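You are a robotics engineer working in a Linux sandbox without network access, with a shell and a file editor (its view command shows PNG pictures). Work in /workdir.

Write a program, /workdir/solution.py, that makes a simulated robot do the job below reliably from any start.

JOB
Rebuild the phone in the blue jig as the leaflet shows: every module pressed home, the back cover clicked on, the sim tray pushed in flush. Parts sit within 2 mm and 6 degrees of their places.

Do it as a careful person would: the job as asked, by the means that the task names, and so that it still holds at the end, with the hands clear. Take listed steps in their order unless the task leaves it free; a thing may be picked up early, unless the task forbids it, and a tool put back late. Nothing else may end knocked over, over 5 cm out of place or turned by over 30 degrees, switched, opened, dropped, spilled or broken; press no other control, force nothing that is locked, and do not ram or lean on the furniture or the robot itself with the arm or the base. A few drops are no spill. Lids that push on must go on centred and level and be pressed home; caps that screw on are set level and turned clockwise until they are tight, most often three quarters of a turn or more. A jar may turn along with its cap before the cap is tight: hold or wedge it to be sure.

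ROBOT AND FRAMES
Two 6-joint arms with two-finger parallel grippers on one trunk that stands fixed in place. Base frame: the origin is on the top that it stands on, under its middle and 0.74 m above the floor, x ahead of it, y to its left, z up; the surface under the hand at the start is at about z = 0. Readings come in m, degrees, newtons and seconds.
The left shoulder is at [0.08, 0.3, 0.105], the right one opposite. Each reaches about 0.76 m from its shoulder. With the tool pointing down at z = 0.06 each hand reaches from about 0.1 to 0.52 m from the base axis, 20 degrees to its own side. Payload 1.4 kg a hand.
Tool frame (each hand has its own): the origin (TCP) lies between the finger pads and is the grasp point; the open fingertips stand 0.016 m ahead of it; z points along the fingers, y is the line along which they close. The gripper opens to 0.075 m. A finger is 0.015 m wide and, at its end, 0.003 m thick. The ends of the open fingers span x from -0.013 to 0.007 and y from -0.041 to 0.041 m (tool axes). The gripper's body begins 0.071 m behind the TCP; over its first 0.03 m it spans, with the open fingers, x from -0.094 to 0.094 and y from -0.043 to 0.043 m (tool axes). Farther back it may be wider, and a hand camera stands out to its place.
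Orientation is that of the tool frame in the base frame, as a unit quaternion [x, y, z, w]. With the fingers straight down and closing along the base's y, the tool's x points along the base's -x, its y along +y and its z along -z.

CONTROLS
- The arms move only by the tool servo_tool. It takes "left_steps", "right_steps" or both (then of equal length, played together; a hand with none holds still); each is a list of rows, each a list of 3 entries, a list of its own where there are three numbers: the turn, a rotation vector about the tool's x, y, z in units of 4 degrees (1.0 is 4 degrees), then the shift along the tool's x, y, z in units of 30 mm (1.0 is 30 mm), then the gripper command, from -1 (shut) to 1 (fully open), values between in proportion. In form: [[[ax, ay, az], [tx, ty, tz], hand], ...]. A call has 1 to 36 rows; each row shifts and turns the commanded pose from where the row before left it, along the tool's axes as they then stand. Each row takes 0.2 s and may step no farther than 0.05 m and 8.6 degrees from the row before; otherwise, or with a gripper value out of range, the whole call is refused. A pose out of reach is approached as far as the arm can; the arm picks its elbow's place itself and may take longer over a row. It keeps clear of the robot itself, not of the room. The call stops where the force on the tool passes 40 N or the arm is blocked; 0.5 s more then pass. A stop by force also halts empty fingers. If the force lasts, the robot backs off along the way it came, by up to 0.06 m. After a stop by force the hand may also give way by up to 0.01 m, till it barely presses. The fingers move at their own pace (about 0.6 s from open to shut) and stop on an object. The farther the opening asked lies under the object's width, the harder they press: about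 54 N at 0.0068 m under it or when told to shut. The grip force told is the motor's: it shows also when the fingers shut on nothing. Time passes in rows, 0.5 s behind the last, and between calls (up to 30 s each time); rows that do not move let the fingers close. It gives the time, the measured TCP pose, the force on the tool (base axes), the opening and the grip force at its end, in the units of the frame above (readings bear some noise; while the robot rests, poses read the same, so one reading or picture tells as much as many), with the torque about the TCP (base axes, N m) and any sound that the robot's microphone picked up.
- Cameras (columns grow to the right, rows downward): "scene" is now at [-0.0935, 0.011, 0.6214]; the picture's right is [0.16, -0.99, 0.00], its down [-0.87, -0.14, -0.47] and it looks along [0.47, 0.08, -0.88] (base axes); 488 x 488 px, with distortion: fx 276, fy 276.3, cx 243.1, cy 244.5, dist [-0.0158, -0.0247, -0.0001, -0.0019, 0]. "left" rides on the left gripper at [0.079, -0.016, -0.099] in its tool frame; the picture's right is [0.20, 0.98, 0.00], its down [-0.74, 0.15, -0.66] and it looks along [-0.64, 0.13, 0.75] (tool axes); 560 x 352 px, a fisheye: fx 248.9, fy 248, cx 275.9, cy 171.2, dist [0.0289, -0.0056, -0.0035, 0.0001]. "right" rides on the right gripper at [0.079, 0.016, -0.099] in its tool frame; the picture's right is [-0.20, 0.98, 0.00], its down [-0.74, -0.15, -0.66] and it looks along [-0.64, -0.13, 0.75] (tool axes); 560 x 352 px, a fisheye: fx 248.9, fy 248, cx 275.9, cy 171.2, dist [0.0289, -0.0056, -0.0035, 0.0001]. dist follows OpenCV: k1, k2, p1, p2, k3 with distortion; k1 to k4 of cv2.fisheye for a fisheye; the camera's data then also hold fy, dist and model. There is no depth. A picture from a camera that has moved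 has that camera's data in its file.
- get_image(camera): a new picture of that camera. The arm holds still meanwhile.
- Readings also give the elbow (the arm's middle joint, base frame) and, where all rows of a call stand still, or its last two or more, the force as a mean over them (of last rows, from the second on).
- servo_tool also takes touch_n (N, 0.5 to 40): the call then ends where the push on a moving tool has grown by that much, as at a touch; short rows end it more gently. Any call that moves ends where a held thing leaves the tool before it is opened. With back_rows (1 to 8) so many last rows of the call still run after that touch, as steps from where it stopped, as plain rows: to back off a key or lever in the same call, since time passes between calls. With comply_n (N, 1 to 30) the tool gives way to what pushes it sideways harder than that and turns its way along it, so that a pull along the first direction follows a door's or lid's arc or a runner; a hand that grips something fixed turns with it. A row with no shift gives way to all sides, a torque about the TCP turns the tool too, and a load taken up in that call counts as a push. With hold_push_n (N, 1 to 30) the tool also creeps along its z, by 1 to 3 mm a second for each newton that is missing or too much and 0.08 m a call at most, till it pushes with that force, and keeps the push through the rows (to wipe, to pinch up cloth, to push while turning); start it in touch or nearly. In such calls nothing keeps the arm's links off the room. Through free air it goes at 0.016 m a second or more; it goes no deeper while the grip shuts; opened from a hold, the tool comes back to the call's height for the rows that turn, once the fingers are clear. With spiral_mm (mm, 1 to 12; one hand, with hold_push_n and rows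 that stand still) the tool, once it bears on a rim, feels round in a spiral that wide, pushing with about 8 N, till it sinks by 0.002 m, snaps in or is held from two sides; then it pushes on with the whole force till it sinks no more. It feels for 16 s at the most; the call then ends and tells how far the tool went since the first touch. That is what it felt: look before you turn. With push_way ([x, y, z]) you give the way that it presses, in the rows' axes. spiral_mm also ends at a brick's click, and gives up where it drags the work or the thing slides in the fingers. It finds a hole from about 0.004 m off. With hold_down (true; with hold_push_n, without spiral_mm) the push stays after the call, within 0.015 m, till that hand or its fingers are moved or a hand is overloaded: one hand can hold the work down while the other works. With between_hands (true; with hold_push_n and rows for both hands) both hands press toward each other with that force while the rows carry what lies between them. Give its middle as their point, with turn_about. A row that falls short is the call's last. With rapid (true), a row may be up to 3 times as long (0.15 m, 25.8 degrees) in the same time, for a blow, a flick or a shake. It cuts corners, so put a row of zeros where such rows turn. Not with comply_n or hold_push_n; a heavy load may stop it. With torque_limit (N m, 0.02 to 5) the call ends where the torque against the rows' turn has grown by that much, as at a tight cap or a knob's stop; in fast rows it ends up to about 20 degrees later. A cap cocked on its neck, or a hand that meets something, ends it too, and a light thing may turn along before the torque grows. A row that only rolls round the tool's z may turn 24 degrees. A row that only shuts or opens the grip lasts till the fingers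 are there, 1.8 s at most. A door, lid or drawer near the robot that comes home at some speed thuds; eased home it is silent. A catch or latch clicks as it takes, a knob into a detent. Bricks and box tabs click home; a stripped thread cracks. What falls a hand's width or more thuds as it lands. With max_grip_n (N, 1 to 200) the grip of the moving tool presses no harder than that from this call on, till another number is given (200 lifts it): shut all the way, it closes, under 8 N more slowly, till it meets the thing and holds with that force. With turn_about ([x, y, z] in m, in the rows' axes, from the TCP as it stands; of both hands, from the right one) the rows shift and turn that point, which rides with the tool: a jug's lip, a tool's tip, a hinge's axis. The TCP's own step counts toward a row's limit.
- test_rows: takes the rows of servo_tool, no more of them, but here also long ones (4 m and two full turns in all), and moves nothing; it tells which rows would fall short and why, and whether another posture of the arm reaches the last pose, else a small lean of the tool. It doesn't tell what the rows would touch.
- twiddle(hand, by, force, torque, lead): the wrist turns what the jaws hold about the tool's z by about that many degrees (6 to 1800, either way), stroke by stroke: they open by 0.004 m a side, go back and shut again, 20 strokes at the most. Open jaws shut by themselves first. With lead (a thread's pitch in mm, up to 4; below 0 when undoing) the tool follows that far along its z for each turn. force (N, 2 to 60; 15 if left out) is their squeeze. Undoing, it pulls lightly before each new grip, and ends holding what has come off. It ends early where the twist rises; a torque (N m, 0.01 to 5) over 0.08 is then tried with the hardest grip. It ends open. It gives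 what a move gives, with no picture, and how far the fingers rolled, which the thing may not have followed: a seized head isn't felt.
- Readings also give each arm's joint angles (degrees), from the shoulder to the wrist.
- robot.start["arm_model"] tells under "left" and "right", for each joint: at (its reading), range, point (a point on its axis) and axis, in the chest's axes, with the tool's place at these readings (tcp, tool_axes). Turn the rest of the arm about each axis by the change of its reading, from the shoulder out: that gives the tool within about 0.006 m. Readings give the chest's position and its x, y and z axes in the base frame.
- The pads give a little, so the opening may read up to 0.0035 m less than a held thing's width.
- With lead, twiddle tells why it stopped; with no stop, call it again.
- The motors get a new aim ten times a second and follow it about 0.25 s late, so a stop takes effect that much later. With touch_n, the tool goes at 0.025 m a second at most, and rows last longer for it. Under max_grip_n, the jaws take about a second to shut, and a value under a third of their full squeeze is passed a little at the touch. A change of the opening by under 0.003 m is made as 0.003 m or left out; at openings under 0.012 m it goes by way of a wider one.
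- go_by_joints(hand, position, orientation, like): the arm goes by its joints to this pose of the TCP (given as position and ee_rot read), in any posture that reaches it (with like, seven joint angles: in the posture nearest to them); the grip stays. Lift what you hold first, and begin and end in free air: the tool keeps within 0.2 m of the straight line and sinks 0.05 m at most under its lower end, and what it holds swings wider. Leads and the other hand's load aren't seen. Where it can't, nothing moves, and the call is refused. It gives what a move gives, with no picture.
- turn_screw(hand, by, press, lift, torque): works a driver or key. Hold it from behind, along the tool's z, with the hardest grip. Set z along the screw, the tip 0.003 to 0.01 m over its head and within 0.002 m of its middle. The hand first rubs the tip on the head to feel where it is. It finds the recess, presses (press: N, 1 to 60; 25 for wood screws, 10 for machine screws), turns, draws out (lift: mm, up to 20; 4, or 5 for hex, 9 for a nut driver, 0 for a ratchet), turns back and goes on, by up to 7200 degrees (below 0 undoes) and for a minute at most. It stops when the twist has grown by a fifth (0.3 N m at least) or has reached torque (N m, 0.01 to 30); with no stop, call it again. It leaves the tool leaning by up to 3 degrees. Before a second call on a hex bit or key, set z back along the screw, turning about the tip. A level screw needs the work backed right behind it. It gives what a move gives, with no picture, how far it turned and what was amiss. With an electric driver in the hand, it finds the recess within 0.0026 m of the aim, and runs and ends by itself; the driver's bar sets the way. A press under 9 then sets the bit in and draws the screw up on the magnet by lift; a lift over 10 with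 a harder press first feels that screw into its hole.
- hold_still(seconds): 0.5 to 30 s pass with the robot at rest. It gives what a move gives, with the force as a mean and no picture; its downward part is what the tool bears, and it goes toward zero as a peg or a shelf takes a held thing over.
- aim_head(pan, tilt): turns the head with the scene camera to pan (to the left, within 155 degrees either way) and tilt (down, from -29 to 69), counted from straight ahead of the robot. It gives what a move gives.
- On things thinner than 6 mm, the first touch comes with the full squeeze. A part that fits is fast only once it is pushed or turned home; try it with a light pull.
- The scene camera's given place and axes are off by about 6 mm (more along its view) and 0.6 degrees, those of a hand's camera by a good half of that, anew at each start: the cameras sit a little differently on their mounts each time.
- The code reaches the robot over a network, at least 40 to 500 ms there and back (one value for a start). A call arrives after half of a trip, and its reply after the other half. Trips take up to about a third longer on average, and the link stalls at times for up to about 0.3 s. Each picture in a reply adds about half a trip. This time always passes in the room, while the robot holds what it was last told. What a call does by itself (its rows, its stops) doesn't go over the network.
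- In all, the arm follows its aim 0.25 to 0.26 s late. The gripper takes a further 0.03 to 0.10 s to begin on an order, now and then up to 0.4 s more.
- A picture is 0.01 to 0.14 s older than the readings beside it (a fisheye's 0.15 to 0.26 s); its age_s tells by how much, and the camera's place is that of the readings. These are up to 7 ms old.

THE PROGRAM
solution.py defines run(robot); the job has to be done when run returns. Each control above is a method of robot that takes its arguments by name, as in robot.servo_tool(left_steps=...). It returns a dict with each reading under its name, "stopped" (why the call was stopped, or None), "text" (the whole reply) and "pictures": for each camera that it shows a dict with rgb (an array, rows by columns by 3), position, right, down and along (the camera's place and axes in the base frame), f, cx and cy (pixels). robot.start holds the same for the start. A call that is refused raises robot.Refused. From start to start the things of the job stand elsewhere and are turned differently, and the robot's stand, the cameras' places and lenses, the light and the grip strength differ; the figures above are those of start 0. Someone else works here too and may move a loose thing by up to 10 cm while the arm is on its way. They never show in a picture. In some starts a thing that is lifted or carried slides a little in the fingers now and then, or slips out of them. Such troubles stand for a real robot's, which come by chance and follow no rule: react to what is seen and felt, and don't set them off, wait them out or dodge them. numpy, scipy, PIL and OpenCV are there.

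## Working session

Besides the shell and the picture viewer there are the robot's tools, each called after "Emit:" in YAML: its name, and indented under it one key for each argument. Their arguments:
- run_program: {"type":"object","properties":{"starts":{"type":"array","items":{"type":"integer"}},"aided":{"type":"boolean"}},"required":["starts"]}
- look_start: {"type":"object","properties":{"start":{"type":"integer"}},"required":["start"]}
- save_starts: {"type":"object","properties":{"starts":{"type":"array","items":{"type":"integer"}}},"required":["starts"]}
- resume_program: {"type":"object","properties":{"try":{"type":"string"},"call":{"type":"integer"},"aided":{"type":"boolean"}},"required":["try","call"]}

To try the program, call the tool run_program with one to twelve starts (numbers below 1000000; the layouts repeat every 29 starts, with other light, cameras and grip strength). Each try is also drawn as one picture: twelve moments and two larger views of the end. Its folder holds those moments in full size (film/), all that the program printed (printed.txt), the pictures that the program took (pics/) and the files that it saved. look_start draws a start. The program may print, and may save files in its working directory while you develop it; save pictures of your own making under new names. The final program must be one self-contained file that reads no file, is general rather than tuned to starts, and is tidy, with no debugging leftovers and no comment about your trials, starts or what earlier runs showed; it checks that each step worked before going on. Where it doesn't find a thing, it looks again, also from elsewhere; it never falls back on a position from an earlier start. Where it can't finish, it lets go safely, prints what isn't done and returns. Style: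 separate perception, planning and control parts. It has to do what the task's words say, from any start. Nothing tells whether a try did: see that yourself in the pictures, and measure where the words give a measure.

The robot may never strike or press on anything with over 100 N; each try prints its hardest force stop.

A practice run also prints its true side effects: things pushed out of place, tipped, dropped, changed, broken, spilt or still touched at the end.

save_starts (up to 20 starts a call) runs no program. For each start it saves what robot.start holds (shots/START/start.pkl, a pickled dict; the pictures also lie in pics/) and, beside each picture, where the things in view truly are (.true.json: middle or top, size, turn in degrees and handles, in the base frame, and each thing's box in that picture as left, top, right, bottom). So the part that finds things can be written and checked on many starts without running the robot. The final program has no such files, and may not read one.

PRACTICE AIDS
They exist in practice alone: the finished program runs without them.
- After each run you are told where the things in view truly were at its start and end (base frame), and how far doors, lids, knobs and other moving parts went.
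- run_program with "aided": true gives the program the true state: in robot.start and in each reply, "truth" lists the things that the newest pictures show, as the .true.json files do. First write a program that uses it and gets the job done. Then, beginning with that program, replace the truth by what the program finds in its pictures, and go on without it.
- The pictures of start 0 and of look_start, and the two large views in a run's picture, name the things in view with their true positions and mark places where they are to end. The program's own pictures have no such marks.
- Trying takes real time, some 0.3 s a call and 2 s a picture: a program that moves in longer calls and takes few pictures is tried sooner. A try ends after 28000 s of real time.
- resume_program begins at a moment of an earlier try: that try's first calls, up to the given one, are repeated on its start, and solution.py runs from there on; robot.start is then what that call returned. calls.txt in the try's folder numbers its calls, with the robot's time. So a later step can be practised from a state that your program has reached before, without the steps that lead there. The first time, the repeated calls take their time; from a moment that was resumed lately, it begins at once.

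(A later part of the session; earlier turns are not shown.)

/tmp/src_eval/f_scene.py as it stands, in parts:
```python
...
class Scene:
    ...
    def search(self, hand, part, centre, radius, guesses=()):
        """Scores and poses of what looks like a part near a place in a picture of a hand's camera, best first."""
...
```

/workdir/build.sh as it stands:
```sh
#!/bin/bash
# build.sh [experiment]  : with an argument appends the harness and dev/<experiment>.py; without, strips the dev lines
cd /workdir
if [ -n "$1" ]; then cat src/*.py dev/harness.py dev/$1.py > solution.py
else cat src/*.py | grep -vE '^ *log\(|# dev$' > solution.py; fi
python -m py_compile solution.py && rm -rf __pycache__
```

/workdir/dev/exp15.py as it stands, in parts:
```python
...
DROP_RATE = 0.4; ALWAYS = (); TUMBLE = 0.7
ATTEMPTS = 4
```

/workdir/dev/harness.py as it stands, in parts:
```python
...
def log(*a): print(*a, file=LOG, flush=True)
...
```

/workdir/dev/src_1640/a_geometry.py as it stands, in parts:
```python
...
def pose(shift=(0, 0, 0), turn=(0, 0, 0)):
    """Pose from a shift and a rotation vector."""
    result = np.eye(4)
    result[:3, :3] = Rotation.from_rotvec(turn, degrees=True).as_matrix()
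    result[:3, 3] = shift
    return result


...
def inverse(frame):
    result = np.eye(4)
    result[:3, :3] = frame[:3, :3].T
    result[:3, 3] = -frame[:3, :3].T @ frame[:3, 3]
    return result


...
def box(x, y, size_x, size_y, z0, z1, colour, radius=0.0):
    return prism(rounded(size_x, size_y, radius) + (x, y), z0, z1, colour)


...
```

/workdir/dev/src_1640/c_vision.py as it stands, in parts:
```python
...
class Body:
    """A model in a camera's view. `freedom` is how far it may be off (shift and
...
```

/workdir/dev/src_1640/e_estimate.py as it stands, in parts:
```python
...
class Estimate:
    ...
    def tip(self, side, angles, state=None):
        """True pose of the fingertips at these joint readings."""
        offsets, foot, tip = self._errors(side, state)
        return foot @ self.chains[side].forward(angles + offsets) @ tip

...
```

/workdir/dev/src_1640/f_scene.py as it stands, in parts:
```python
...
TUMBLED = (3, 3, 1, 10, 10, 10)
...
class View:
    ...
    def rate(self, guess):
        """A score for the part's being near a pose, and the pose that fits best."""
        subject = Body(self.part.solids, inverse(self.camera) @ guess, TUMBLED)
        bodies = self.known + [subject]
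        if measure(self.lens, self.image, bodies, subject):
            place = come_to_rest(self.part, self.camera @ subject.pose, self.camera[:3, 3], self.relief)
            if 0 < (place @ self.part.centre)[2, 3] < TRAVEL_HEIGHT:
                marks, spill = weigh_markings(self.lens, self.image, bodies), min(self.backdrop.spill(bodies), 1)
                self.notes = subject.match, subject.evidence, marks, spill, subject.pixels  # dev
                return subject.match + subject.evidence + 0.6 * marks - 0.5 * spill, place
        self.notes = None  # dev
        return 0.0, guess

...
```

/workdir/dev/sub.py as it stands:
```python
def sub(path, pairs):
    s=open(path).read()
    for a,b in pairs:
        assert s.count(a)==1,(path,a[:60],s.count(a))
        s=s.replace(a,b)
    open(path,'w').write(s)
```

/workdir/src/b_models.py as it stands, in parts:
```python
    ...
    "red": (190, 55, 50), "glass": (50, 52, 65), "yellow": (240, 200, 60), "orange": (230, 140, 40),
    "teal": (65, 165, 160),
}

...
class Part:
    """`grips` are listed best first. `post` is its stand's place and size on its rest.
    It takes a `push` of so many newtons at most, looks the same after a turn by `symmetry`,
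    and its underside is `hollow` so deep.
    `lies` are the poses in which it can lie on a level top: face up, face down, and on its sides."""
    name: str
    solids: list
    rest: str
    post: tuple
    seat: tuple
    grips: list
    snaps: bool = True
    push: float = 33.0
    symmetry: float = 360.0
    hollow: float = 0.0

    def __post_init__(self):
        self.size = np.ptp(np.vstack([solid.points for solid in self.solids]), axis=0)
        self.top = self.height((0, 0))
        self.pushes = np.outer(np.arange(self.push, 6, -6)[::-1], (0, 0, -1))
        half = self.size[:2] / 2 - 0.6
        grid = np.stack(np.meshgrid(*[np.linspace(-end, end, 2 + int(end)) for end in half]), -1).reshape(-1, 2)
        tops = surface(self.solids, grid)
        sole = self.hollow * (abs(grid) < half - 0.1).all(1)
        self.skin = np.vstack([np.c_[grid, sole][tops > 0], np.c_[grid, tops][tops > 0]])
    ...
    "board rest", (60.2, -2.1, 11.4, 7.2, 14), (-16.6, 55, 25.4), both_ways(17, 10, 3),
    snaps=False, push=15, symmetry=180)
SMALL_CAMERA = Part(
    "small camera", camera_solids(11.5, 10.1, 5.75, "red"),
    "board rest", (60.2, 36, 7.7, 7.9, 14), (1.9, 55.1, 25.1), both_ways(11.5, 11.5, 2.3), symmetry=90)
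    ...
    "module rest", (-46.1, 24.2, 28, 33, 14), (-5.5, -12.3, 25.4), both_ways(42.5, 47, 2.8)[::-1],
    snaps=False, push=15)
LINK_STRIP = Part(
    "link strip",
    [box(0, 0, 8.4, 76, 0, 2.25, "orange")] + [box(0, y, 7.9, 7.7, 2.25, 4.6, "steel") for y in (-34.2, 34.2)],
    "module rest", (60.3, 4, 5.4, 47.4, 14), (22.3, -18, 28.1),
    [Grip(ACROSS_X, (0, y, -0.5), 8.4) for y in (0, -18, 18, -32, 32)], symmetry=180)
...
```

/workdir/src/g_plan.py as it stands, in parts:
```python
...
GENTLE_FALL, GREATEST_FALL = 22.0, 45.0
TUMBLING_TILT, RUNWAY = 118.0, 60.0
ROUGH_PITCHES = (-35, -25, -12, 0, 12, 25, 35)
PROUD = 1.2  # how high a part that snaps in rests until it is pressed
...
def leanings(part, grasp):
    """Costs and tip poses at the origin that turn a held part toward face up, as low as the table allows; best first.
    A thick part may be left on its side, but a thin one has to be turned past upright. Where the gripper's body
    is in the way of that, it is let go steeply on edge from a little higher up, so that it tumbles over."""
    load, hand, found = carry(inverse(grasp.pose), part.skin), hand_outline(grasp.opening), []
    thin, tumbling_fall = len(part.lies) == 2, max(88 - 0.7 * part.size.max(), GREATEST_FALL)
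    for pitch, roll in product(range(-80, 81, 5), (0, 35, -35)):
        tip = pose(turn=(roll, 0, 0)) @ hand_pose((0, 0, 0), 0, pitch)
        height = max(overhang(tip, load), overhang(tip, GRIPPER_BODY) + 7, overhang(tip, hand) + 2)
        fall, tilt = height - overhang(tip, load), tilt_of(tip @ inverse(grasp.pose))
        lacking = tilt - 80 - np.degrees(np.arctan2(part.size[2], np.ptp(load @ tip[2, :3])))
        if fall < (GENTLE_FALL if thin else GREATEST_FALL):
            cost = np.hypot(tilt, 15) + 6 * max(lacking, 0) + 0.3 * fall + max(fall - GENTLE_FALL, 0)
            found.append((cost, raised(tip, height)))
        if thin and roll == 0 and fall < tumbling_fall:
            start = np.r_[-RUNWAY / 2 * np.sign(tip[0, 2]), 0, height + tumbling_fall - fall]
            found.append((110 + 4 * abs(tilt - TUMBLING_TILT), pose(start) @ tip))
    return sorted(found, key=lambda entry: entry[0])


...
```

```bash
cd /workdir; PYTHONPATH=dev python - <<'E'
from sub import sub
sub('src/b_models.py', [('''    "teal": (65, 165, 160),
''','''    "teal": (65, 165, 160), "ink": (150, 150, 146),
'''),
('''    and its underside is `hollow` so deep.
''','''    and its underside is `hollow` so deep. Its `lettering` only serves to tell its faces apart.
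'''),
('''    hollow: float = 0.0
''','''    hollow: float = 0.0
    lettering: tuple = ()
'''),
('''    snaps=False, push=15)
LINK_STRIP''','''    snaps=False, push=15,
    lettering=(box(13.3, -2.6, 5.2, 32, 5, 6, "ink"), *(box(5 - 3.22 * row, -1.3, 1.7, 30.5, 5, 6, "ink") for row in range(7))))
LINK_STRIP''')])
s=open('src/b_models.py').read()
s=s.replace('''    snaps=False, push=15,
    lettering=(box(13.3, -2.6, 5.2, 32, 5, 6, "ink"), *(box(5 - 3.22 * row, -1.3, 1.7, 30.5, 5, 6, "ink") for row in range(7))))
''','''    snaps=False, push=15, lettering=(box(13.3, -2.6, 5.2, 32, 5, 6, "ink"),
                                     *(box(x, -1.3, 1.7, 30.5, 5, 6, "ink") for x in np.linspace(-14.3, 5, 7))))
''')
open('src/b_models.py','w').write(s)
sub('src/f_scene.py', [("subject = Body(self.part.solids, inverse(self.camera) @ guess, TUMBLED)","subject = Body([*self.part.solids, *self.part.lettering], inverse(self.camera) @ guess, TUMBLED)")])
sub('src/g_plan.py', [
("    thin, tumbling_fall = len(part.lies) == 2, max(88 - 0.7 * part.size.max(), GREATEST_FALL)\n",
 "    thin, length = len(part.lies) == 2, part.size.max()\n    tumbling_fall = max(88 - 0.7 * length, GREATEST_FALL)\n"),
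("        if fall < (GENTLE_FALL if thin else GREATEST_FALL):\n","        if fall < GREATEST_FALL and not (thin and fall > 0.7 * length):\n"),
("            start = np.r_[-RUNWAY / 2 * np.sign(tip[0, 2]), 0, height + tumbling_fall - fall]\n            found.append((110 + 4 * abs(tilt - TUMBLING_TILT), pose(start) @ tip))\n",
 "            start = np.r_[-length * np.sign(tip[0, 2]), 0, height + tumbling_fall - fall]\n            found.append((130 + 4 * abs(tilt - TUMBLING_TILT), pose(start) @ tip))\n"),
("TUMBLING_TILT, RUNWAY = 118.0, 60.0\n","TUMBLING_TILT = 118.0\n")])
E
grep -n "out of reach" runs/049_start270/log.txt | cut -c1-400; sed -n 60,82p runs/049_start270/log.txt | cut -c1-200
```

```text
81:   #45 servo left rows 21  t=120.3 F=[0.7, -0.3, 0.5] op=31.0 gf=16.3 NOTE ["left hand out of reach, approached as far as the arm can: row 15 (row 15: the arm would meet the robot's body;"]
82:TROUBLE the left hand did not get through: out of reach
confirm [(np.float64(1.78), array([209.,  30.,   2.]), 0, 180), (np.float64(1.78), array([209.,  30.,   2.]), 0, 180), (np.float64(1.78), array([209.,  30.,   2.]), 0, 180), (np.float64(1.78), array([
NOTE main board main board [209.  30.   2.] 0 tilt 180 TRUE (array([204.,  27.,   2.]), -145.0, 180, array([0., 3.]))
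== @33 turn_over main board  wall 140
   #34 servo right rows 21  t=102.9 F=[-0.8, 0.3, -1.4] op=75.1 gf=0.0 
   #35 test every row is in reach
TURN left 4 [ 4.7   0.    1.34  0.   12.   -0.  ] 5 tip [174.02 125.    69.57] [ 0.66 -0.38 -0.64] tilt 117.99999999999999
== @35 pick main board left yaw 0 pitch 12 cost 1.2 wall 155
   #36 servo left rows 22  t=108.1 F=[-0.6, 0.6, 0.3] op=44.9 gf=0.0 
   #37 picture 10 left
L10 mai m0.93 s1.5 jump [-0.7 -0.4  0.2] tip [ 0.6  0.8 51.7] TRUE [204.  27.   2.] -145 tilt 180
   #38 servo left rows 3  t=109.8 F=[0.0, -1.7, 0.1] op=44.9 gf=0.0 
   #39 picture 11 left
L11 mai m0.91 s1.1 jump [-0.2  0.4 -0.1] tip [3.7 2.5 9.7] TRUE [204.  27.   2.] -145 tilt 180
   #40 servo left rows 3  t=111.4 F=[-0.4, 0.2, 0.9] op=44.9 gf=0.2 
   #41 picture 12 left
L12 mai m0.87 s1.2 jump [ 0.3 -0.   0.1] tip [3.9 3.3 2.8] TRUE [204.  27.   2.] -145 tilt 180
   #42 servo left rows 4 {'max_grip_n': 15.0} t=113.2 F=[-0.1, -1.9, -0.2] op=31.3 gf=16.7 
held off [ 0.76 -0.   -0.18  0.    0.11  0.  ]
   #43 servo left rows 4  t=114.6 F=[0.3, 0.0, -0.7] op=31.0 gf=16.4 
== @43 set_down main board  wall 170
   #44 servo left rows 7  t=116.7 F=[-0.3, -0.5, -0.2] op=31.0 gf=16.0 
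   #45 servo left rows 21  t=120.3 F=[0.7, -0.3, 0.5] op=31.0 gf=16.3 NOTE ["left hand out of reach, approached as far as the arm can: row 15 (row 15: the arm would meet the robot's body;"]
TROUBLE the left hand did not get through: out of reach
```

```bash
cd /workdir; sed -i 's/^DROP_RATE = .*/DROP_RATE = 0.3; ALWAYS = (); TUMBLE = 0.6/; s/^ATTEMPTS = 4/ATTEMPTS = 6/' dev/exp15.py; ./build.sh exp15
```

```text
(no output)
```

Emit:
run_program:
  starts: [275,276,277,278,279,280]
  aided: true

```text
start 275: the program ran to its end; ended at 1165 s after 774 calls; force stops 0; side effects: none; picture: runs/050_start275/film.png
truly, at the start (base frame, m): earpiece middle [0.377, 0.113, 0.017], turned -120.0 degrees; vibration motor middle [0.339, -0.296, 0.017], turned -59.0 degrees; phone battery middle [0.274, -0.305, 0.017], turned -59.0 degrees; loaded sim tray middle [0.313, 0.119, 0.015], turned -120.0 degrees; main board middle [0.301, 0.193, 0.016], turned -120.0 degrees; shield plate middle [0.264, 0.148, 0.015], turned -120.0 degrees; radio shield middle [0.358, 0.08, 0.015], turned -120.0 degrees; large camera middle [0.359, 0.167, 0.018], turned -120.0 degrees; small camera middle [0.395, 0.146, 0.018], turned -120.0 degrees; port board middle [0.309, -0.361, 0.016], turned -59.0 degrees; loudspeaker middle [0.359, -0.331, 0.017], turned -59.0 degrees; link strip middle [0.375, -0.268, 0.017], turned -59.0 degrees; back cover middle [0.433, -0.039, 0.004], turned 143.0 degrees; thumb nut middle [0.418, 0.29, 0.015], turned 90.0 degrees; hard disk middle [0.36, 0.37, 0.056], turned 0.0 degrees; beeper middle [0.362, 0.294, 0.014], turned -90.0 degrees
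truly, at the end (base frame, m): loaded sim tray middle [0.303, -0.05, 0.025], turned -90.0 degrees; back cover middle [0.318, -0.08, 0.031], turned -90.0 degrees; socket clamp middle [0.272, 0.308, 0.016], turned -90.0 degrees; processor middle [0.266, 0.38, 0.017], turned -90.0 degrees; hard disk middle [0.36, 0.37, 0.056], turned 0.0 degrees; chip rest middle [0.308, 0.34, 0.01], turned -90.0 degrees; flash drive middle [0.324, 0.358, 0.016], turned -90.0 degrees; coin battery middle [0.332, 0.294, 0.016], turned -90.0 degrees; module rest middle [0.326, -0.302, 0.007], turned -59.0 degrees; beeper middle [0.362, 0.294, 0.014], turned -90.0 degrees; thumb nut middle [0.418, 0.29, 0.015], turned 90.0 degrees; board rest middle [0.326, 0.145, 0.008], turned -120.0 degrees; thumb nut middle [0.478, 0.29, 0.015], turned 90.0 degrees; open phone frame middle [0.318, -0.08, 0.026], turned -90.0 degrees; computer test frame middle [0.333, 0.58, 0.025], turned -90.0 degrees
Trouble with the port board: injected drop
Trouble with the large camera: injected drop
Trouble with the battery: injected drop
Trouble with the sim tray: injected drop
Trouble with the sim tray: the fingers missed the sim tray
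Trouble with the sim tray: the fingers missed the sim tray

start 276: the program ran to its end; ended at 2313 s after 1264 calls; force stops 0; side effects: none; picture: runs/050_start276/film.png
truly, at the start (base frame, m): earpiece middle [0.355, 0.178, 0.017], turned -87.0 degrees; vibration motor middle [0.341, -0.191, 0.017], turned -94.0 degrees; phone battery middle [0.283, -0.16, 0.017], turned -94.0 degrees; loaded sim tray middle [0.298, 0.149, 0.015], turned -87.0 degrees; main board middle [0.248, 0.205, 0.016], turned -87.0 degrees; shield plate middle [0.241, 0.147, 0.015], turned -87.0 degrees; radio shield middle [0.356, 0.14, 0.015], turned -87.0 degrees; large camera middle [0.311, 0.214, 0.018], turned -87.0 degrees; small camera middle [0.353, 0.216, 0.018], turned -87.0 degrees; port board middle [0.279, -0.226, 0.016], turned -94.0 degrees; loudspeaker middle [0.338, -0.231, 0.017], turned -94.0 degrees; link strip middle [0.387, -0.188, 0.017], turned -94.0 degrees; back cover middle [0.169, 0.037, 0.004], turned -175.0 degrees; thumb nut middle [0.418, 0.34, 0.015], turned 90.0 degrees; beeper middle [0.362, 0.344, 0.014], turned -90.0 degrees; coin battery middle [0.332, 0.344, 0.016], turned -90.0 degrees
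truly, at the end (base frame, m): loaded sim tray middle [0.303, -0.001, 0.025], turned -90.0 degrees; main board middle [0.162, -0.157, 0.002], turned 52.0 degrees; shield plate middle [0.241, 0.147, 0.015], turned -87.0 degrees; radio shield middle [0.356, 0.14, 0.015], turned -87.0 degrees; loudspeaker middle [0.32, -0.146, 0.009], turned -90.0 degrees; back cover middle [0.318, -0.03, 0.031], turned -90.0 degrees; socket clamp middle [0.272, 0.358, 0.016], turned -90.0 degrees; coin battery middle [0.332, 0.344, 0.016], turned -90.0 degrees; chip rest middle [0.308, 0.39, 0.01], turned -90.0 degrees; processor middle [0.266, 0.43, 0.017], turned -90.0 degrees; hard disk middle [0.36, 0.42, 0.056], turned 0.0 degrees; flash drive middle [0.324, 0.408, 0.016], turned -90.0 degrees; beeper middle [0.362, 0.344, 0.014], turned -90.0 degrees; board rest middle [0.295, 0.177, 0.008], turned -87.0 degrees; thumb nut middle [0.418, 0.34, 0.015], turned 90.0 degrees; module rest middle [0.327, -0.188, 0.007], turned -94.0 degrees
th the radio shield: the left hand did not get through: out of reach
Trouble with the radio shield: the left hand did not get through: out of reach
Trouble with the radio shield: the left hand did not get through: out of reach
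Trouble with the radio shield: the left hand did not get through: out of reach
Trouble with the radio shield: the left hand did not get through: out of reach
Trouble with the radio shield: the left hand did not get through: out of reach
Trouble in taking the hands away: the left hand did not get through: out of reach
Trouble in taking the hands away: the left hand did not get through: out of reach
Trouble in taking the hands away: the left hand did not get through: out of reach
Trouble with the shield plate: the left hand did not get through: out of reach
Trouble with the shield plate: the left hand did not get through: out of reach
Trouble with the shield plate: the left hand did not get through: out of reach
Trouble with the shield plate: the left hand did not get through: out of reach
Trouble with the shield plate: the left hand did not get through: out of reach
Trouble with the shield plate: the left hand did not get through: out of reach
Trouble in taking the hands away: the left hand did not get through: out of reach
Trouble in taking the hands away: the left hand did not get through: out of reach
Trouble in taking the hands away: the left hand did not get through: out of reach
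Trouble with the loudspeaker: injected drop
Trouble with the loudspeaker: the fingers missed the loudspeaker
Trouble with the loudspeaker: the loudspeaker is not where it was
Trouble with the loudspeaker: the loudspeaker is not where it was
Trouble with the loudspeaker: the loudspeaker is not where it was
Trouble with the loudspeaker: the loudspeaker is not where it was
Trouble with the battery: injected drop
Trouble with the battery: the right hand did not get through: stopped in row 4 (right hand): the held thing left the tool; the commanded pose is now the measured one
Trouble with the sim tray: injected drop
Trouble with the sim tray: the left hand did not get through: stopped in row 17 (left hand): the held thing left the tool; the commanded pose is now the measured one
Trouble with the sim tray: the fingers missed the sim tray
Trouble with the sim tray: the fingers missed the sim tray
Trouble with the sim tray: the left hand did not get through: stopped in row 14 (left hand): the held thing left the tool; the commanded pose is now the measured one

start 277: the program ran to its end; ended at 1957 s after 1183 calls; force stops 0; side effects: none; picture: runs/050_start277/film.png
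truly, at the start (base frame, m): earpiece middle [0.296, 0.277, 0.017], turned -101.0 degrees; phone battery middle [0.152, -0.062, 0.017], turned -99.0 degrees; loaded sim tray middle [0.234, 0.262, 0.015], turned -101.0 degrees; main board middle [0.199, 0.328, 0.016], turned -101.0 degrees; shield plate middle [0.178, 0.273, 0.015], turned -101.0 degrees; radio shield middle [0.289, 0.239, 0.015], turned -101.0 degrees; large camera middle [0.262, 0.322, 0.018], turned -101.0 degrees; small camera middle [0.303, 0.314, 0.018], turned -101.0 degrees; port board middle [0.143, -0.128, 0.016], turned -99.0 degrees; loudspeaker middle [0.201, -0.137, 0.017], turned -99.0 degrees; link strip middle [0.254, -0.099, 0.017], turned -99.0 degrees; back cover middle [0.112, 0.115, 0.004], turned 171.0 degrees; thumb nut middle [0.428, 0.44, 0.015], turned 90.0 degrees; thumb nut middle [0.368, 0.44, 0.015], turned 90.0 degrees; phone leaflet middle [0.522, 0.167, 0.133], turned -101.0 degrees; beeper middle [0.312, 0.444, 0.014], turned -90.0 degrees
truly, at the end (base frame, m): small camera middle [0.28, 0.151, 0.01], turned 125.0 degrees; back cover middle [0.268, 0.07, 0.031], turned -90.0 degrees; board rest middle [0.237, 0.29, 0.008], turned -101.0 degrees; socket clamp middle [0.222, 0.458, 0.016], turned -90.0 degrees; coin battery middle [0.282, 0.444, 0.016], turned -90.0 degrees; beeper middle [0.312, 0.444, 0.014], turned -90.0 degrees; chip rest middle [0.258, 0.49, 0.01], turned -90.0 degrees; thumb nut middle [0.368, 0.44, 0.015], turned 90.0 degrees; hard disk middle [0.31, 0.52, 0.056], turned 0.0 degrees; flash drive middle [0.274, 0.508, 0.016], turned -90.0 degrees; processor middle [0.216, 0.53, 0.017], turned -90.0 degrees; thumb nut middle [0.428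, 0.44, 0.015], turned 90.0 degrees; module rest middle [0.194, -0.094, 0.007], turned -99.0 degrees; open phone frame middle [0.268, 0.07, 0.026], turned -90.0 degrees; phone leaflet middle [0.537, 0.184, 0.133], turned -99.0 degrees; yellow cloth middle [0.224, -0.671, 0.003], its own corners [[0.044, -0.517, 0.003], [0.07, -0.838, 0.003], [0.393, -0.819, 0.003], [0.367, -0.497, 0.003]], 100% lying open
Trouble with the port board: injected drop
Trouble with the port board: something is in the left hand's way
Trouble with the port board: the fingers missed the port board
Trouble with the port board: the fingers missed the port board
Trouble with the port board: the port board is not where it was
Trouble with the shield plate: injected drop
Trouble with the small camera: injected drop
Trouble with the small camera: no hand can take the small camera where it lies
Trouble with the small camera: no hand can take the small camera where it lies
Trouble with the small camera: no hand can take the small camera where it lies
Trouble with the small camera: no hand can take the small camera where it lies
Trouble with the small camera: no hand can take the small camera where it lies
Trouble with the battery: the left hand did not get through: stopped in row 18 (left hand): the held thing left the tool; the commanded pose is now the measured one
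Trouble with the battery: something is in the left hand's way
Trouble with the back cover: the right hand did not get through: stopped in row 14 (right hand): the held thing left the tool; the commanded pose is now the measured one
Trouble with the back cover: something is in the right hand's way
Trouble with the back cover: something is in the right hand's way
Trouble with the sim tray: injected drop
Trouble with the sim tray: the fingers missed the sim tray
Trouble with the sim tray: the fingers missed the sim tray

start 278: the program ran to its end; ended at 1251 s after 885 calls; force stops 0; side effects: none; picture: runs/050_start278/film.png
truly, at the start (base frame, m): earpiece middle [0.338, 0.333, 0.017], turned -106.0 degrees; phone battery middle [0.192, -0.087, 0.017], turned -70.0 degrees; loaded sim tray middle [0.275, 0.324, 0.015], turned -106.0 degrees; main board middle [0.246, 0.393, 0.016], turned -106.0 degrees; shield plate middle [0.22, 0.34, 0.015], turned -106.0 degrees; radio shield middle [0.328, 0.296, 0.015], turned -106.0 degrees; large camera middle [0.308, 0.381, 0.018], turned -106.0 degrees; small camera middle [0.349, 0.369, 0.018], turned -106.0 degrees; port board middle [0.215, -0.149, 0.016], turned -70.0 degrees; loudspeaker middle [0.27, -0.129, 0.017], turned -70.0 degrees; link strip middle [0.298, -0.071, 0.017], turned -70.0 degrees; back cover middle [0.381, 0.077, 0.004], turned -129.0 degrees; board rest middle [0.281, 0.351, 0.008], turned -106.0 degrees; thumb nut middle [0.368, 0.49, 0.015], turned 90.0 degrees; thumb nut middle [0.428, 0.49, 0.015], turned 90.0 degrees; open phone frame middle [0.268, 0.12, 0.026], turned -90.0 degrees
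truly, at the end (base frame, m): back cover middle [0.268, 0.12, 0.031], turned -90.0 degrees; board rest middle [0.281, 0.351, 0.008], turned -106.0 degrees; coin battery middle [0.282, 0.494, 0.016], turned -90.0 degrees; socket clamp middle [0.222, 0.508, 0.016], turned -90.0 degrees; beeper middle [0.312, 0.494, 0.014], turned -90.0 degrees; open phone frame middle [0.268, 0.12, 0.026], turned -90.0 degrees; thumb nut middle [0.368, 0.49, 0.015], turned 90.0 degrees; chip rest middle [0.258, 0.54, 0.01], turned -90.0 degrees; flash drive middle [0.274, 0.558, 0.016], turned -90.0 degrees; hard disk middle [0.31, 0.57, 0.056], turned 0.0 degrees; module rest middle [0.243, -0.095, 0.007], turned -70.0 degrees; thumb nut middle [0.428, 0.49, 0.015], turned 90.0 degrees; processor middle [0.216, 0.58, 0.017], turned -90.0 degrees; yellow cloth middle [0.224, -0.621, 0.003], its own corners [[0.044, -0.467, 0.003], [0.07, -0.788, 0.003], [0.393, -0.769, 0.003], [0.367, -0.447, 0.003]], 100% lying open; phone leaflet middle [0.568, 0.089, 0.133], turned -89.0 degrees
Trouble with the shield plate: injected drop
Trouble with the earpiece: injected drop
Trouble with the battery: injected drop
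Trouble with the sim tray: injected drop
Trouble with the sim tray: the left hand did not get through: stopped in row 3 (left hand): the held thing left the tool; the commanded pose is now the measured one
Trouble with the sim tray: the fingers missed the sim tray

start 279: the program ran to its end; ended at 1042 s after 720 calls; force stops 0; side effects: none; picture: runs/050_start279/film.png
truly, at the start (base frame, m): earpiece middle [0.344, 0.259, 0.017], turned -84.0 degrees; vibration motor middle [0.224, -0.199, 0.017], turned -101.0 degrees; phone battery middle [0.17, -0.162, 0.017], turned -101.0 degrees; loaded sim tray middle [0.289, 0.226, 0.015], turned -84.0 degrees; main board middle [0.236, 0.279, 0.016], turned -84.0 degrees; shield plate middle [0.232, 0.22, 0.015], turned -84.0 degrees; radio shield middle [0.348, 0.221, 0.015], turned -84.0 degrees; large camera middle [0.298, 0.292, 0.018], turned -84.0 degrees; small camera middle [0.34, 0.296, 0.018], turned -84.0 degrees; port board middle [0.158, -0.227, 0.016], turned -101.0 degrees; loudspeaker middle [0.216, -0.238, 0.017], turned -101.0 degrees; link strip middle [0.27, -0.202, 0.017], turned -101.0 degrees; back cover middle [0.163, 0.023, 0.004], turned 14.0 degrees; thumb nut middle [0.418, 0.39, 0.015], turned 90.0 degrees; beeper middle [0.362, 0.394, 0.014], turned -90.0 degrees; coin battery middle [0.332, 0.394, 0.016], turned -90.0 degrees
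truly, at the end (base frame, m): loaded sim tray middle [0.303, 0.048, 0.025], turned -90.0 degrees; back cover middle [0.318, 0.02, 0.031], turned -90.0 degrees; socket clamp middle [0.272, 0.408, 0.016], turned -90.0 degrees; board rest middle [0.284, 0.254, 0.008], turned -84.0 degrees; coin battery middle [0.332, 0.394, 0.016], turned -90.0 degrees; beeper middle [0.362, 0.394, 0.014], turned -90.0 degrees; chip rest middle [0.308, 0.44, 0.01], turned -90.0 degrees; flash drive middle [0.324, 0.458, 0.016], turned -90.0 degrees; hard disk middle [0.36, 0.47, 0.056], turned 0.0 degrees; processor middle [0.266, 0.48, 0.017], turned -90.0 degrees; module rest middle [0.211, -0.194, 0.007], turned -101.0 degrees; thumb nut middle [0.418, 0.39, 0.015], turned 90.0 degrees; thumb nut middle [0.478, 0.39, 0.015], turned 90.0 degrees; open phone frame middle [0.318, 0.02, 0.026], turned -90.0 degrees; computer test frame middle [0.333, 0.68, 0.025], turned -90.0 degrees; heat sink middle [0.488, 0.62, 0.006], turned -90.0 degrees
Trouble with the large camera: injected drop
Trouble with the vibration motor: injected drop

start 280: the program ran to its end; ended at 1406 s after 942 calls; force stops 0; side effects: none; picture: runs/050_start280/film.png
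truly, at the start (base frame, m): earpiece middle [0.276, 0.194, 0.017], turned -107.0 degrees; phone battery middle [0.166, -0.158, 0.017], turned -86.0 degrees; loaded sim tray middle [0.213, 0.186, 0.015], turned -107.0 degrees; main board middle [0.184, 0.255, 0.016], turned -107.0 degrees; shield plate middle [0.158, 0.202, 0.015], turned -107.0 degrees; radio shield middle [0.265, 0.158, 0.015], turned -107.0 degrees; large camera middle [0.247, 0.243, 0.018], turned -107.0 degrees; small camera middle [0.287, 0.23, 0.018], turned -107.0 degrees; port board middle [0.172, -0.224, 0.016], turned -86.0 degrees; loudspeaker middle [0.231, -0.22, 0.017], turned -86.0 degrees; link strip middle [0.273, -0.17, 0.017], turned -86.0 degrees; back cover middle [0.332, -0.031, 0.004], turned 31.0 degrees; thumb nut middle [0.378, 0.39, 0.015], turned 90.0 degrees; thumb nut middle [0.318, 0.39, 0.015], turned 90.0 degrees; beeper middle [0.262, 0.394, 0.014], turned -90.0 degrees; coin battery middle [0.232, 0.394, 0.016], turned -90.0 degrees
truly, at the end (base frame, m): loaded sim tray middle [0.319, 0.046, 0.001], turned -151.0 degrees; back cover middle [0.218, 0.02, 0.031], turned -90.0 degrees; coin battery middle [0.232, 0.394, 0.016], turned -90.0 degrees; beeper middle [0.262, 0.394, 0.014], turned -90.0 degrees; thumb nut middle [0.318, 0.39, 0.015], turned 90.0 degrees; hard disk middle [0.26, 0.47, 0.056], turned 0.0 degrees; socket clamp middle [0.172, 0.408, 0.016], turned -90.0 degrees; chip rest middle [0.208, 0.44, 0.01], turned -90.0 degrees; board rest middle [0.219, 0.213, 0.008], turned -107.0 degrees; flash drive middle [0.224, 0.458, 0.016], turned -90.0 degrees; thumb nut middle [0.378, 0.39, 0.015], turned 90.0 degrees; module rest middle [0.214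, -0.179, 0.007], turned -86.0 degrees; processor middle [0.166, 0.48, 0.017], turned -90.0 degrees; open phone frame middle [0.218, 0.02, 0.026], turned -90.0 degrees; heat sink middle [0.388, 0.62, 0.006], turned -90.0 degrees; computer test frame middle [0.233, 0.68, 0.025], turned -90.0 degrees
Trouble with the radio shield: injected drop
Trouble with the shield plate: injected drop
Trouble with the shield plate: the fingers missed the shield plate
Trouble with the back cover: the back cover is not where it was
Trouble with the sim tray: injected drop
Trouble with the sim tray: the fingers missed the sim tray
Trouble with the sim tray: the fingers missed the sim tray
Trouble with the sim tray: the fingers missed the sim tray
Trouble with the sim tray: the left hand did not get through: stopped in row 4 (left hand): the held thing left the tool; the commanded pose is now the measured one
Trouble with the sim tray: the left hand did not get through: stopped in row 3 (left hand): the held thing left the tool; the commanded pose is now the measured one
```

```bash
cd /workdir; grep -h "^TROUBLE.*left the tool" runs/0{30,31,32,33,34,35,36,37,38,39,4[0-9],50}*/log.txt 2>/dev/null | awk '{print $2,$3}' | sort | uniq -c; for p in 039 045 046; do grep -H "^TROUBLE" runs/$p*/log.txt | cut -c6-120; done
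```

```text
      3 back cover
     11 battery the
      1 link strip
      1 loudspeaker the
      2 main board
      1 port board
      1 radio shield
      3 shield plate
      5 sim tray
      1 small camera
      7 the left
      2 the right
      1 vibration motor
039_start126/log.txt:TROUBLE main board the left hand did not get through: stopped in row 7 (left hand): the held t
039_start126/log.txt:TROUBLE back cover the back cover is not where it was
039_start131/log.txt:TROUBLE battery the right hand did not get through: stopped in row 5 (right hand): the held th
039_start131/log.txt:TROUBLE battery the right hand did not get through: stopped in row 12 (right hand): the held t
039_start132/log.txt:TROUBLE shield plate the shield plate is not where it was
039_start135/log.txt:TROUBLE vibration motor the vibration motor is not at its seat
039_start135/log.txt:TROUBLE vibration motor the vibration motor is not where it was
039_start135/log.txt:TROUBLE vibration motor the fingers missed the vibration motor
039_start135/log.txt:TROUBLE sim tray the left hand did not get through: out of reach
039_start135/log.txt:TROUBLE sim tray the left hand did not get through: out of reach
039_start135/log.txt:TROUBLE sim tray the left hand did not get through: out of reach
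039_start135/log.txt:TROUBLE sim tray the left hand did not get through: out of reach
045_start206/log.txt:TROUBLE port board something is in the right hand's way
046_start233/log.txt:TROUBLE sim tray the sim tray does not go into its slot
046_start236/log.txt:TROUBLE radio shield something is in the left hand's way
046_start238/log.txt:TROUBLE earpiece the earpiece does not go home
046_start238/log.txt:TROUBLE earpiece the earpiece is not at its seat
046_start239/log.txt:TROUBLE shield plate the left hand did not get through: stopped in row 10 (left hand): the hel
046_start241/log.txt:TROUBLE battery the right hand did not get through: stopped in row 4 (right hand): the held th
046_start242/log.txt:TROUBLE loudspeaker the right hand did not get through: stopped in row 7 (right hand): the hel
046_start243/log.txt:TROUBLE radio shield the left hand did not get through: stopped in row 3 (left hand): the held
046_start243/log.txt:TROUBLE radio shield no hand can take the radio shield where it lies
046_start243/log.txt:TROUBLE vibration motor something is in the right hand's way
```

```bash
cd /workdir; n=$(grep -n "^TROUBLE.*out of reach" runs/050_start276/log.txt | head -1 | cut -d: -f1); sed -n "$((n-22)),$((n+22))p" runs/050_start276/log.txt | cut -c1-230
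```

```text
   #71 servo left rows 34  t=166.2 F=[0.0, 1.1, 0.9] op=44.9 gf=0.1 
   #72 picture 19 left
L19 boa m0.91 s1.5 jump [ 1.  -0.2 -0.4] tip [-28.2  11.5  50.3] | m0.78 e0.79 px1436 rel [  15.   -14.2    2.  -115.1  124.9   17.2] TRUE [264. 192.  13.] -93 tilt 165
   #73 servo left rows 2  t=168.3 F=[-1.4, 0.9, 0.0] op=44.9 gf=0.1 
   #74 picture 20 left
L20 boa m0.90 s1.1 jump [ 0.2  0.  -0.2] tip [-30.5  11.7  29.9] | m0.59 e0.60 px1610 rel [  14.7  -14.3    1.8 -113.8  124.    16.8] TRUE [264. 192.  13.] -93 tilt 165
   #75 servo left rows 4  t=170.9 F=[-0.9, 1.0, 1.6] op=44.9 gf=0.1 
   #76 picture 21 left
L21 boa m0.87 s2.1 jump [-0.1 -0.5 -0. ] tip [-30.3  11.2  16.7] | m0.60 e0.43 px1746 rel [  14.5  -14.4   -0.3 -111.2  123.8   14. ] TRUE [264. 192.  13.] -93 tilt 165
   #77 servo left rows 4 {'max_grip_n': 15.0} t=173.5 F=[-2.2, -1.9, -0.6] op=31.5 gf=15.2 
held off [-0.14  0.    0.83 -0.    0.65 -0.  ]
   #78 servo left rows 4  t=175.1 F=[-0.1, -0.3, -1.9] op=31.5 gf=15.6 
== @78 set_down main board  wall 245
   #79 servo left rows 6  t=177.2 F=[0.9, 0.8, -0.1] op=31.5 gf=15.0 
   #80 servo left rows 26  t=183.3 F=[0.4, -0.3, 1.7] op=31.5 gf=15.4 
   #81 servo left rows 5  t=185.1 F=[-0.9, 4.0, 0.7] op=31.5 gf=14.9 
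NOTE main board main board [ 181. -170.   38.] -30 tilt 76 TRUE (array([ 178., -171.,   33.]), 148.0, 77, array([ 6., 59.]))
   #82 servo left rows 1  t=186.2 F=[-0.5, -1.0, 0.6] op=43.7 gf=0.0 
   #83 servo left rows 4  t=187.8 F=[0.5, -1.8, -0.3] op=43.7 gf=0.1 
== @83 find main board  wall 261
   #84 servo left rows 4  t=189.6 F=[-0.2, -0.2, -0.3] op=43.7 gf=0.0 
   #85 servo left rows 28  t=191.5 F=[1.8, 3.5, -2.9] op=43.7 gf=0.1 NOTE ["left hand out of reach, approached as far as the arm can: row 5 (row 5: the arm would meet the robot's body; s"]
TROUBLE main board the left hand did not get through: out of reach
== @85 recover main board wall 266
== @85 survey wall 266
   #86 servo left rows 22  t=192.6 F=[0.3, 0.5, -0.3] op=43.7 gf=0.0 NOTE ["left hand out of reach, approached as far as the arm can: row 1 (row 1: the arm would meet the robot's body; s"]
TROUBLE main board the left hand did not get through: out of reach
== @86 recover main board wall 267
== @86 survey wall 267
   #87 servo left rows 22  t=193.6 F=[-0.5, 0.8, -0.6] op=43.7 gf=0.1 NOTE ["left hand out of reach, approached as far as the arm can: row 1 (row 1: the arm would meet the robot's body; s"]
TROUBLE main board the left hand did not get through: out of reach
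== @87 recover main board wall 269
== @87 survey wall 269
   #88 servo left rows 22  t=194.7 F=[0.3, 0.4, -1.3] op=43.7 gf=0.1 NOTE ["left hand out of reach, approached as far as the arm can: row 1 (row 1: the arm would meet the robot's body; s"]
TROUBLE main board the left hand did not get through: out of reach
== @88 recover main board wall 270
== @88 survey wall 270
   #89 servo left rows 22  t=195.8 F=[0.0, 0.4, -0.2] op=43.7 gf=0.1 NOTE ["left hand out of reach, approached as far as the arm can: row 1 (row 1: the arm would meet the robot's body; s"]
TROUBLE main board the left hand did not get through: out of reach
STOPPED the main board is still not in after 6 attempts
== @89 retire wall 271
   #90 servo left rows 22  t=196.9 F=[0.4, 0.5, -1.0] op=43.7 gf=0.1 NOTE ["left hand out of reach, approached as far as the arm can: row 1 (row 1: the arm would meet the robot's body; s"]
   #91 servo left rows 22  t=197.9 F=[0.2, 0.7, -0.2] op=43.7 gf=0.1 NOTE ["left hand out of reach, approached as far as the arm can: row 1 (row 1: the arm would meet the robot's body; s"]
   #92 servo left rows 22  t=199.0 F=[0.2, 1.3, -0.7] op=43.7 gf=0.2 NOTE ["left hand out of reach, approached as far as the arm can: row 1 (row 1: the arm would meet the robot's body; s"]
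RESULT main board (array([ 162., -157.,    2.]), 142.0, 0, array([0., 3.])) (array([318., -30.,  26.]), 0.0, 0, array([22., 30.]))
```

```bash
cd /workdir; cat > dev/t96.py <<'E'
import sys,glob,re
for d in sorted(sum([glob.glob('runs/%s*'%p) for p in sys.argv[1:]],[])):
    try: L=open(d+'/log.txt').read().split('\n')
    except: continue
    for i,l in enumerate(L):
        if l.startswith('== @') and ' pick sim' in l:
            j=next((k for k in range(i+1,len(L)) if L[k].startswith('== @')),len(L)); B=L[i:j]
            looks=[x for x in B if x.startswith('L')]
            if not looks or looks[-1].split()[1]=='boa': continue
            g=[k for k,x in enumerate(B) if 'max_grip' in x]
            if not g: continue
            nxt=' '.join(L[j:j+8]); res='MISS' if 'missed' in ' '.join(B) else 'LOST' if 'left the tool' in ' '.join(B)+nxt else 'ok'
            print(d[5:],l.split()[1],' '.join(l.split()[5:10]),re.search(r'tip \[[^]]*\]',looks[-1]).group(0),'pre',re.search(r'F=\[[^]]*\]',B[g[0]-1]).group(0) if 'F=' in B[g[0]-1] else '-',re.search(r'F=.*gf=\S+',B[g[-1]]).group(0),res)
E
python dev/t96.py 04 050
```

```text
044_start177 @337 left yaw -90 pitch -35 tip [-0.2  6.2  5. ] pre F=[-1.0, 1.7, 2.5] F=[-1.6, 0.5, 0.3] op=29.3 gf=13.6 ok
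044_start177 @362 left yaw 180 pitch -35 tip [ 4.1 -0.1  5.4] pre F=[-0.6, 0.7, 2.1] F=[-0.4, 0.4, 0.4] op=15.0 gf=13.2 ok
044_start179 @248 left yaw 90 pitch 43 tip [0.3 3.6 7.4] pre F=[-2.2, 0.7, 3.8] F=[-0.4, 1.4, 0.7] op=29.3 gf=13.2 ok
048_start261 @19 left yaw 180 pitch -25 tip [ 4.3 -0.5  4.6] pre F=[0.1, -0.4, 0.6] F=[2.4, -3.9, 0.4] op=15.0 gf=13.0 LOST
048_start261 @49 left yaw -180 pitch -25 tip [4.5 0.1 4.1] pre F=[-0.3, 4.1, 0.9] F=[-0.3, 0.7, -0.1] op=15.0 gf=14.6 LOST
048_start261 @73 left yaw -90 pitch 25 tip [ 0.1 -4.1  4.5] pre F=[-1.2, 0.3, 3.4] F=[3.8, -0.6, 0.1] op=29.4 gf=10.2 LOST
048_start265 @22 left yaw -90 pitch -25 tip [-0.1  4.4  4.1] pre F=[0.3, -1.8, 3.0] F=[-0.5, -0.1, -0.2] op=29.2 gf=14.5 ok
048_start265 @45 left yaw 180 pitch 25 tip [-4.9 -1.1  6.8] pre F=[0.5, -2.4, 15.6] F=[0.0, -2.5, 10.4] op=0.2 gf=1.2 MISS
048_start265 @100 left yaw 180 pitch 25 tip [-5.3 -0.9  6.7] pre F=[-0.7, 1.4, 14.4] F=[0.0, -1.3, 10.7] op=0.0 gf=24.5 MISS
048_start265 @155 left yaw 180 pitch 25 tip [-5.4 -0.1  6.5] pre F=[-3.4, -0.4, 12.4] F=[-3.6, -2.4, 11.2] op=0.0 gf=45.8 MISS
049_start269 @24 left yaw -90 pitch 12 tip [-0.6  5.2  2.9] pre F=[-1.2, -0.4, 3.3] F=[3.6, -4.5, 0.9] op=29.2 gf=15.1 ok
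049_start269 @101 left yaw 180 pitch -12 tip [ 5.1 -0.8  3.4] pre F=[-1.2, 1.5, 3.4] F=[-0.6, -0.1, 0.7] op=15.2 gf=14.8 ok
049_start269 @127 left yaw -90 pitch 12 tip [ 4.8 -0.2  2.9] pre F=[-1.2, 3.9, 1.6] F=[-1.2, 4.3, 1.5] op=29.2 gf=12.7 LOST
049_start272 @73 left yaw 90 pitch -12 tip [-2.1 -3.6  3. ] pre F=[0.3, 0.4, 3.0] F=[-0.7, 0.1, 0.5] op=29.3 gf=11.4 ok
049_start272 @150 left yaw -90 pitch -12 tip [-0.3  4.4  2.9] pre F=[-2.0, -0.8, 3.8] F=[-0.6, 1.1, 2.2] op=29.3 gf=13.0 ok
049_start272 @181 left yaw -90 pitch -25 tip [4.8 0.4 4.9] pre F=[0.4, -0.7, 3.0] F=[2.6, -0.6, 0.6] op=29.1 gf=12.2 ok
049_start273 @25 left yaw -0 pitch 12 tip [4.1 0.1 2.9] pre F=[-0.4, 1.2, 3.1] F=[-0.1, 0.8, 0.5] op=15.0 gf=12.7 ok
049_start273 @49 left yaw -90 pitch 12 tip [-5.1 -0.6  3.5] pre F=[0.5, 0.3, 0.9] F=[-0.5, 0.3, 0.1] op=0.0 gf=0.1 MISS
049_start273 @136 left yaw -90 pitch 12 tip [-4.2 -0.1  3.2] pre F=[-0.5, 1.5, 0.8] F=[0.0, 0.1, 0.7] op=29.3 gf=13.5 ok
050_start275 @636 right yaw 90 pitch -12 tip [-53.6 100.4   3.6] pre F=[0.4, -0.3, 2.0] F=[0.2, -0.9, 0.7] op=29.1 gf=13.3 ok
050_start275 @671 right yaw 0 pitch 10 tip [-14.6  -0.6   2.8] pre F=[0.3, -1.1, 5.5] F=[-0.6, 0.2, 1.7] op=0.0 gf=6.0 MISS
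050_start275 @693 right yaw 0 pitch 10 tip [-14.5  -0.6   2.5] pre F=[1.1, -0.1, 3.8] F=[2.7, 1.8, 1.3] op=0.0 gf=21.1 MISS
050_start275 @714 right yaw 0 pitch 0 tip [-14.    0.4   1.9] pre F=[-0.5, -0.8, 1.8] F=[-0.2, 0.5, 0.5] op=15.3 gf=14.6 ok
050_start276 @1095 left yaw -90 pitch 0 tip [-0.4 -0.8  1.7] pre F=[0.5, -1.6, 1.8] F=[2.0, -3.0, 0.8] op=29.4 gf=12.0 LOST
050_start276 @1123 left yaw 0 pitch 10 tip [-14.7   0.2   2.8] pre F=[0.5, 0.4, 3.3] F=[0.6, -0.4, 0.8] op=0.0 gf=0.1 MISS
050_start276 @1146 left yaw 0 pitch 10 tip [-13.9  -0.5   2.9] pre F=[-0.3, 1.3, 1.4] F=[0.2, 0.3, 0.4] op=0.0 gf=0.2 MISS
050_start276 @1172 left yaw 0 pitch 0 tip [-14.2   0.1   2.1] pre F=[1.0, 0.1, 2.2] F=[-0.5, 1.5, -0.2] op=15.1 gf=14.2 LOST
050_start276 @1197 left yaw 0 pitch 0 tip [-14.1   0.1   2. ] pre F=[0.6, -2.2, 4.5] F=[-0.1, 0.2, 1.4] op=15.3 gf=10.5 ok
050_start277 @1056 left yaw 0 pitch 10 tip [-14.5   0.    2.8] pre F=[1.2, 1.2, 4.3] F=[0.1, -0.1, 0.7] op=0.0 gf=23.7 MISS
050_start277 @1082 left yaw 0 pitch 10 tip [-14.9   0.2   2.6] pre F=[0.2, 0.2, 4.3] F=[2.1, -2.3, 1.3] op=0.0 gf=44.3 MISS
050_start277 @1104 left yaw 0 pitch 0 tip [-14.4  -0.6   1.8] pre F=[0.0, -0.5, 2.8] F=[2.6, 0.3, 1.0] op=15.2 gf=14.1 ok
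050_start278 @710 left yaw 0 pitch 5 tip [-14.5  -0.4   2.1] pre F=[-1.0, -0.5, 4.4] F=[0.6, 0.6, 1.4] op=15.4 gf=10.9 LOST
050_start278 @755 left yaw -90 pitch 0 tip [0.4 0.5 2.1] pre F=[-2.7, 1.3, 6.4] F=[0.6, 1.1, 2.6] op=29.3 gf=12.6 ok
050_start278 @779 left yaw 180 pitch 0 tip [0.4 0.3 1.5] pre F=[1.2, -0.6, 2.6] F=[0.4, 0.3, 1.1] op=15.4 gf=12.2 ok
050_start278 @804 left yaw 0 pitch 10 tip [-14.8  -0.1   2.5] pre F=[0.6, 0.4, 2.3] F=[0.1, 0.0, -0.1] op=0.0 gf=38.8 MISS
050_start278 @824 left yaw 0 pitch 0 tip [-14.1  -0.4   1.9] pre F=[-1.1, 1.6, 1.0] F=[4.7, -1.4, -0.5] op=15.4 gf=12.6 ok
050_start280 @763 left yaw 0 pitch 10 tip [-14.1   0.4   2.7] pre F=[-1.7, 2.6, 5.4] F=[-1.8, 1.2, 1.3] op=0.0 gf=33.8 MISS
050_start280 @787 left yaw 0 pitch 10 tip [-14.   -0.1   2.7] pre F=[0.7, -0.3, 4.6] F=[-0.2, 0.3, 1.8] op=0.0 gf=0.2 MISS
050_start280 @816 left yaw 0 pitch 10 tip [-14.9   0.2   2.5] pre F=[0.8, -1.2, 6.0] F=[-1.7, 1.2, 1.5] op=0.0 gf=40.0 MISS
050_start280 @852 left yaw -90 pitch 0 tip [ 0.4 -0.   1.9] pre F=[0.4, -1.1, 3.9] F=[0.1, -0.2, 1.5] op=29.3 gf=12.1 LOST
050_start280 @895 left yaw -90 pitch 0 tip [-0.6 -0.2  1.6] pre F=[-1.4, -1.5, 4.5] F=[0.2, 0.6, 0.3] op=29.3 gf=11.3 ok
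050_start280 @924 left yaw 0 pitch 0 tip [-15.1  -0.1   1.8] pre F=[-1.8, 1.1, -0.3] F=[0.6, -0.4, 0.5] op=15.1 gf=13.0 LOST
```

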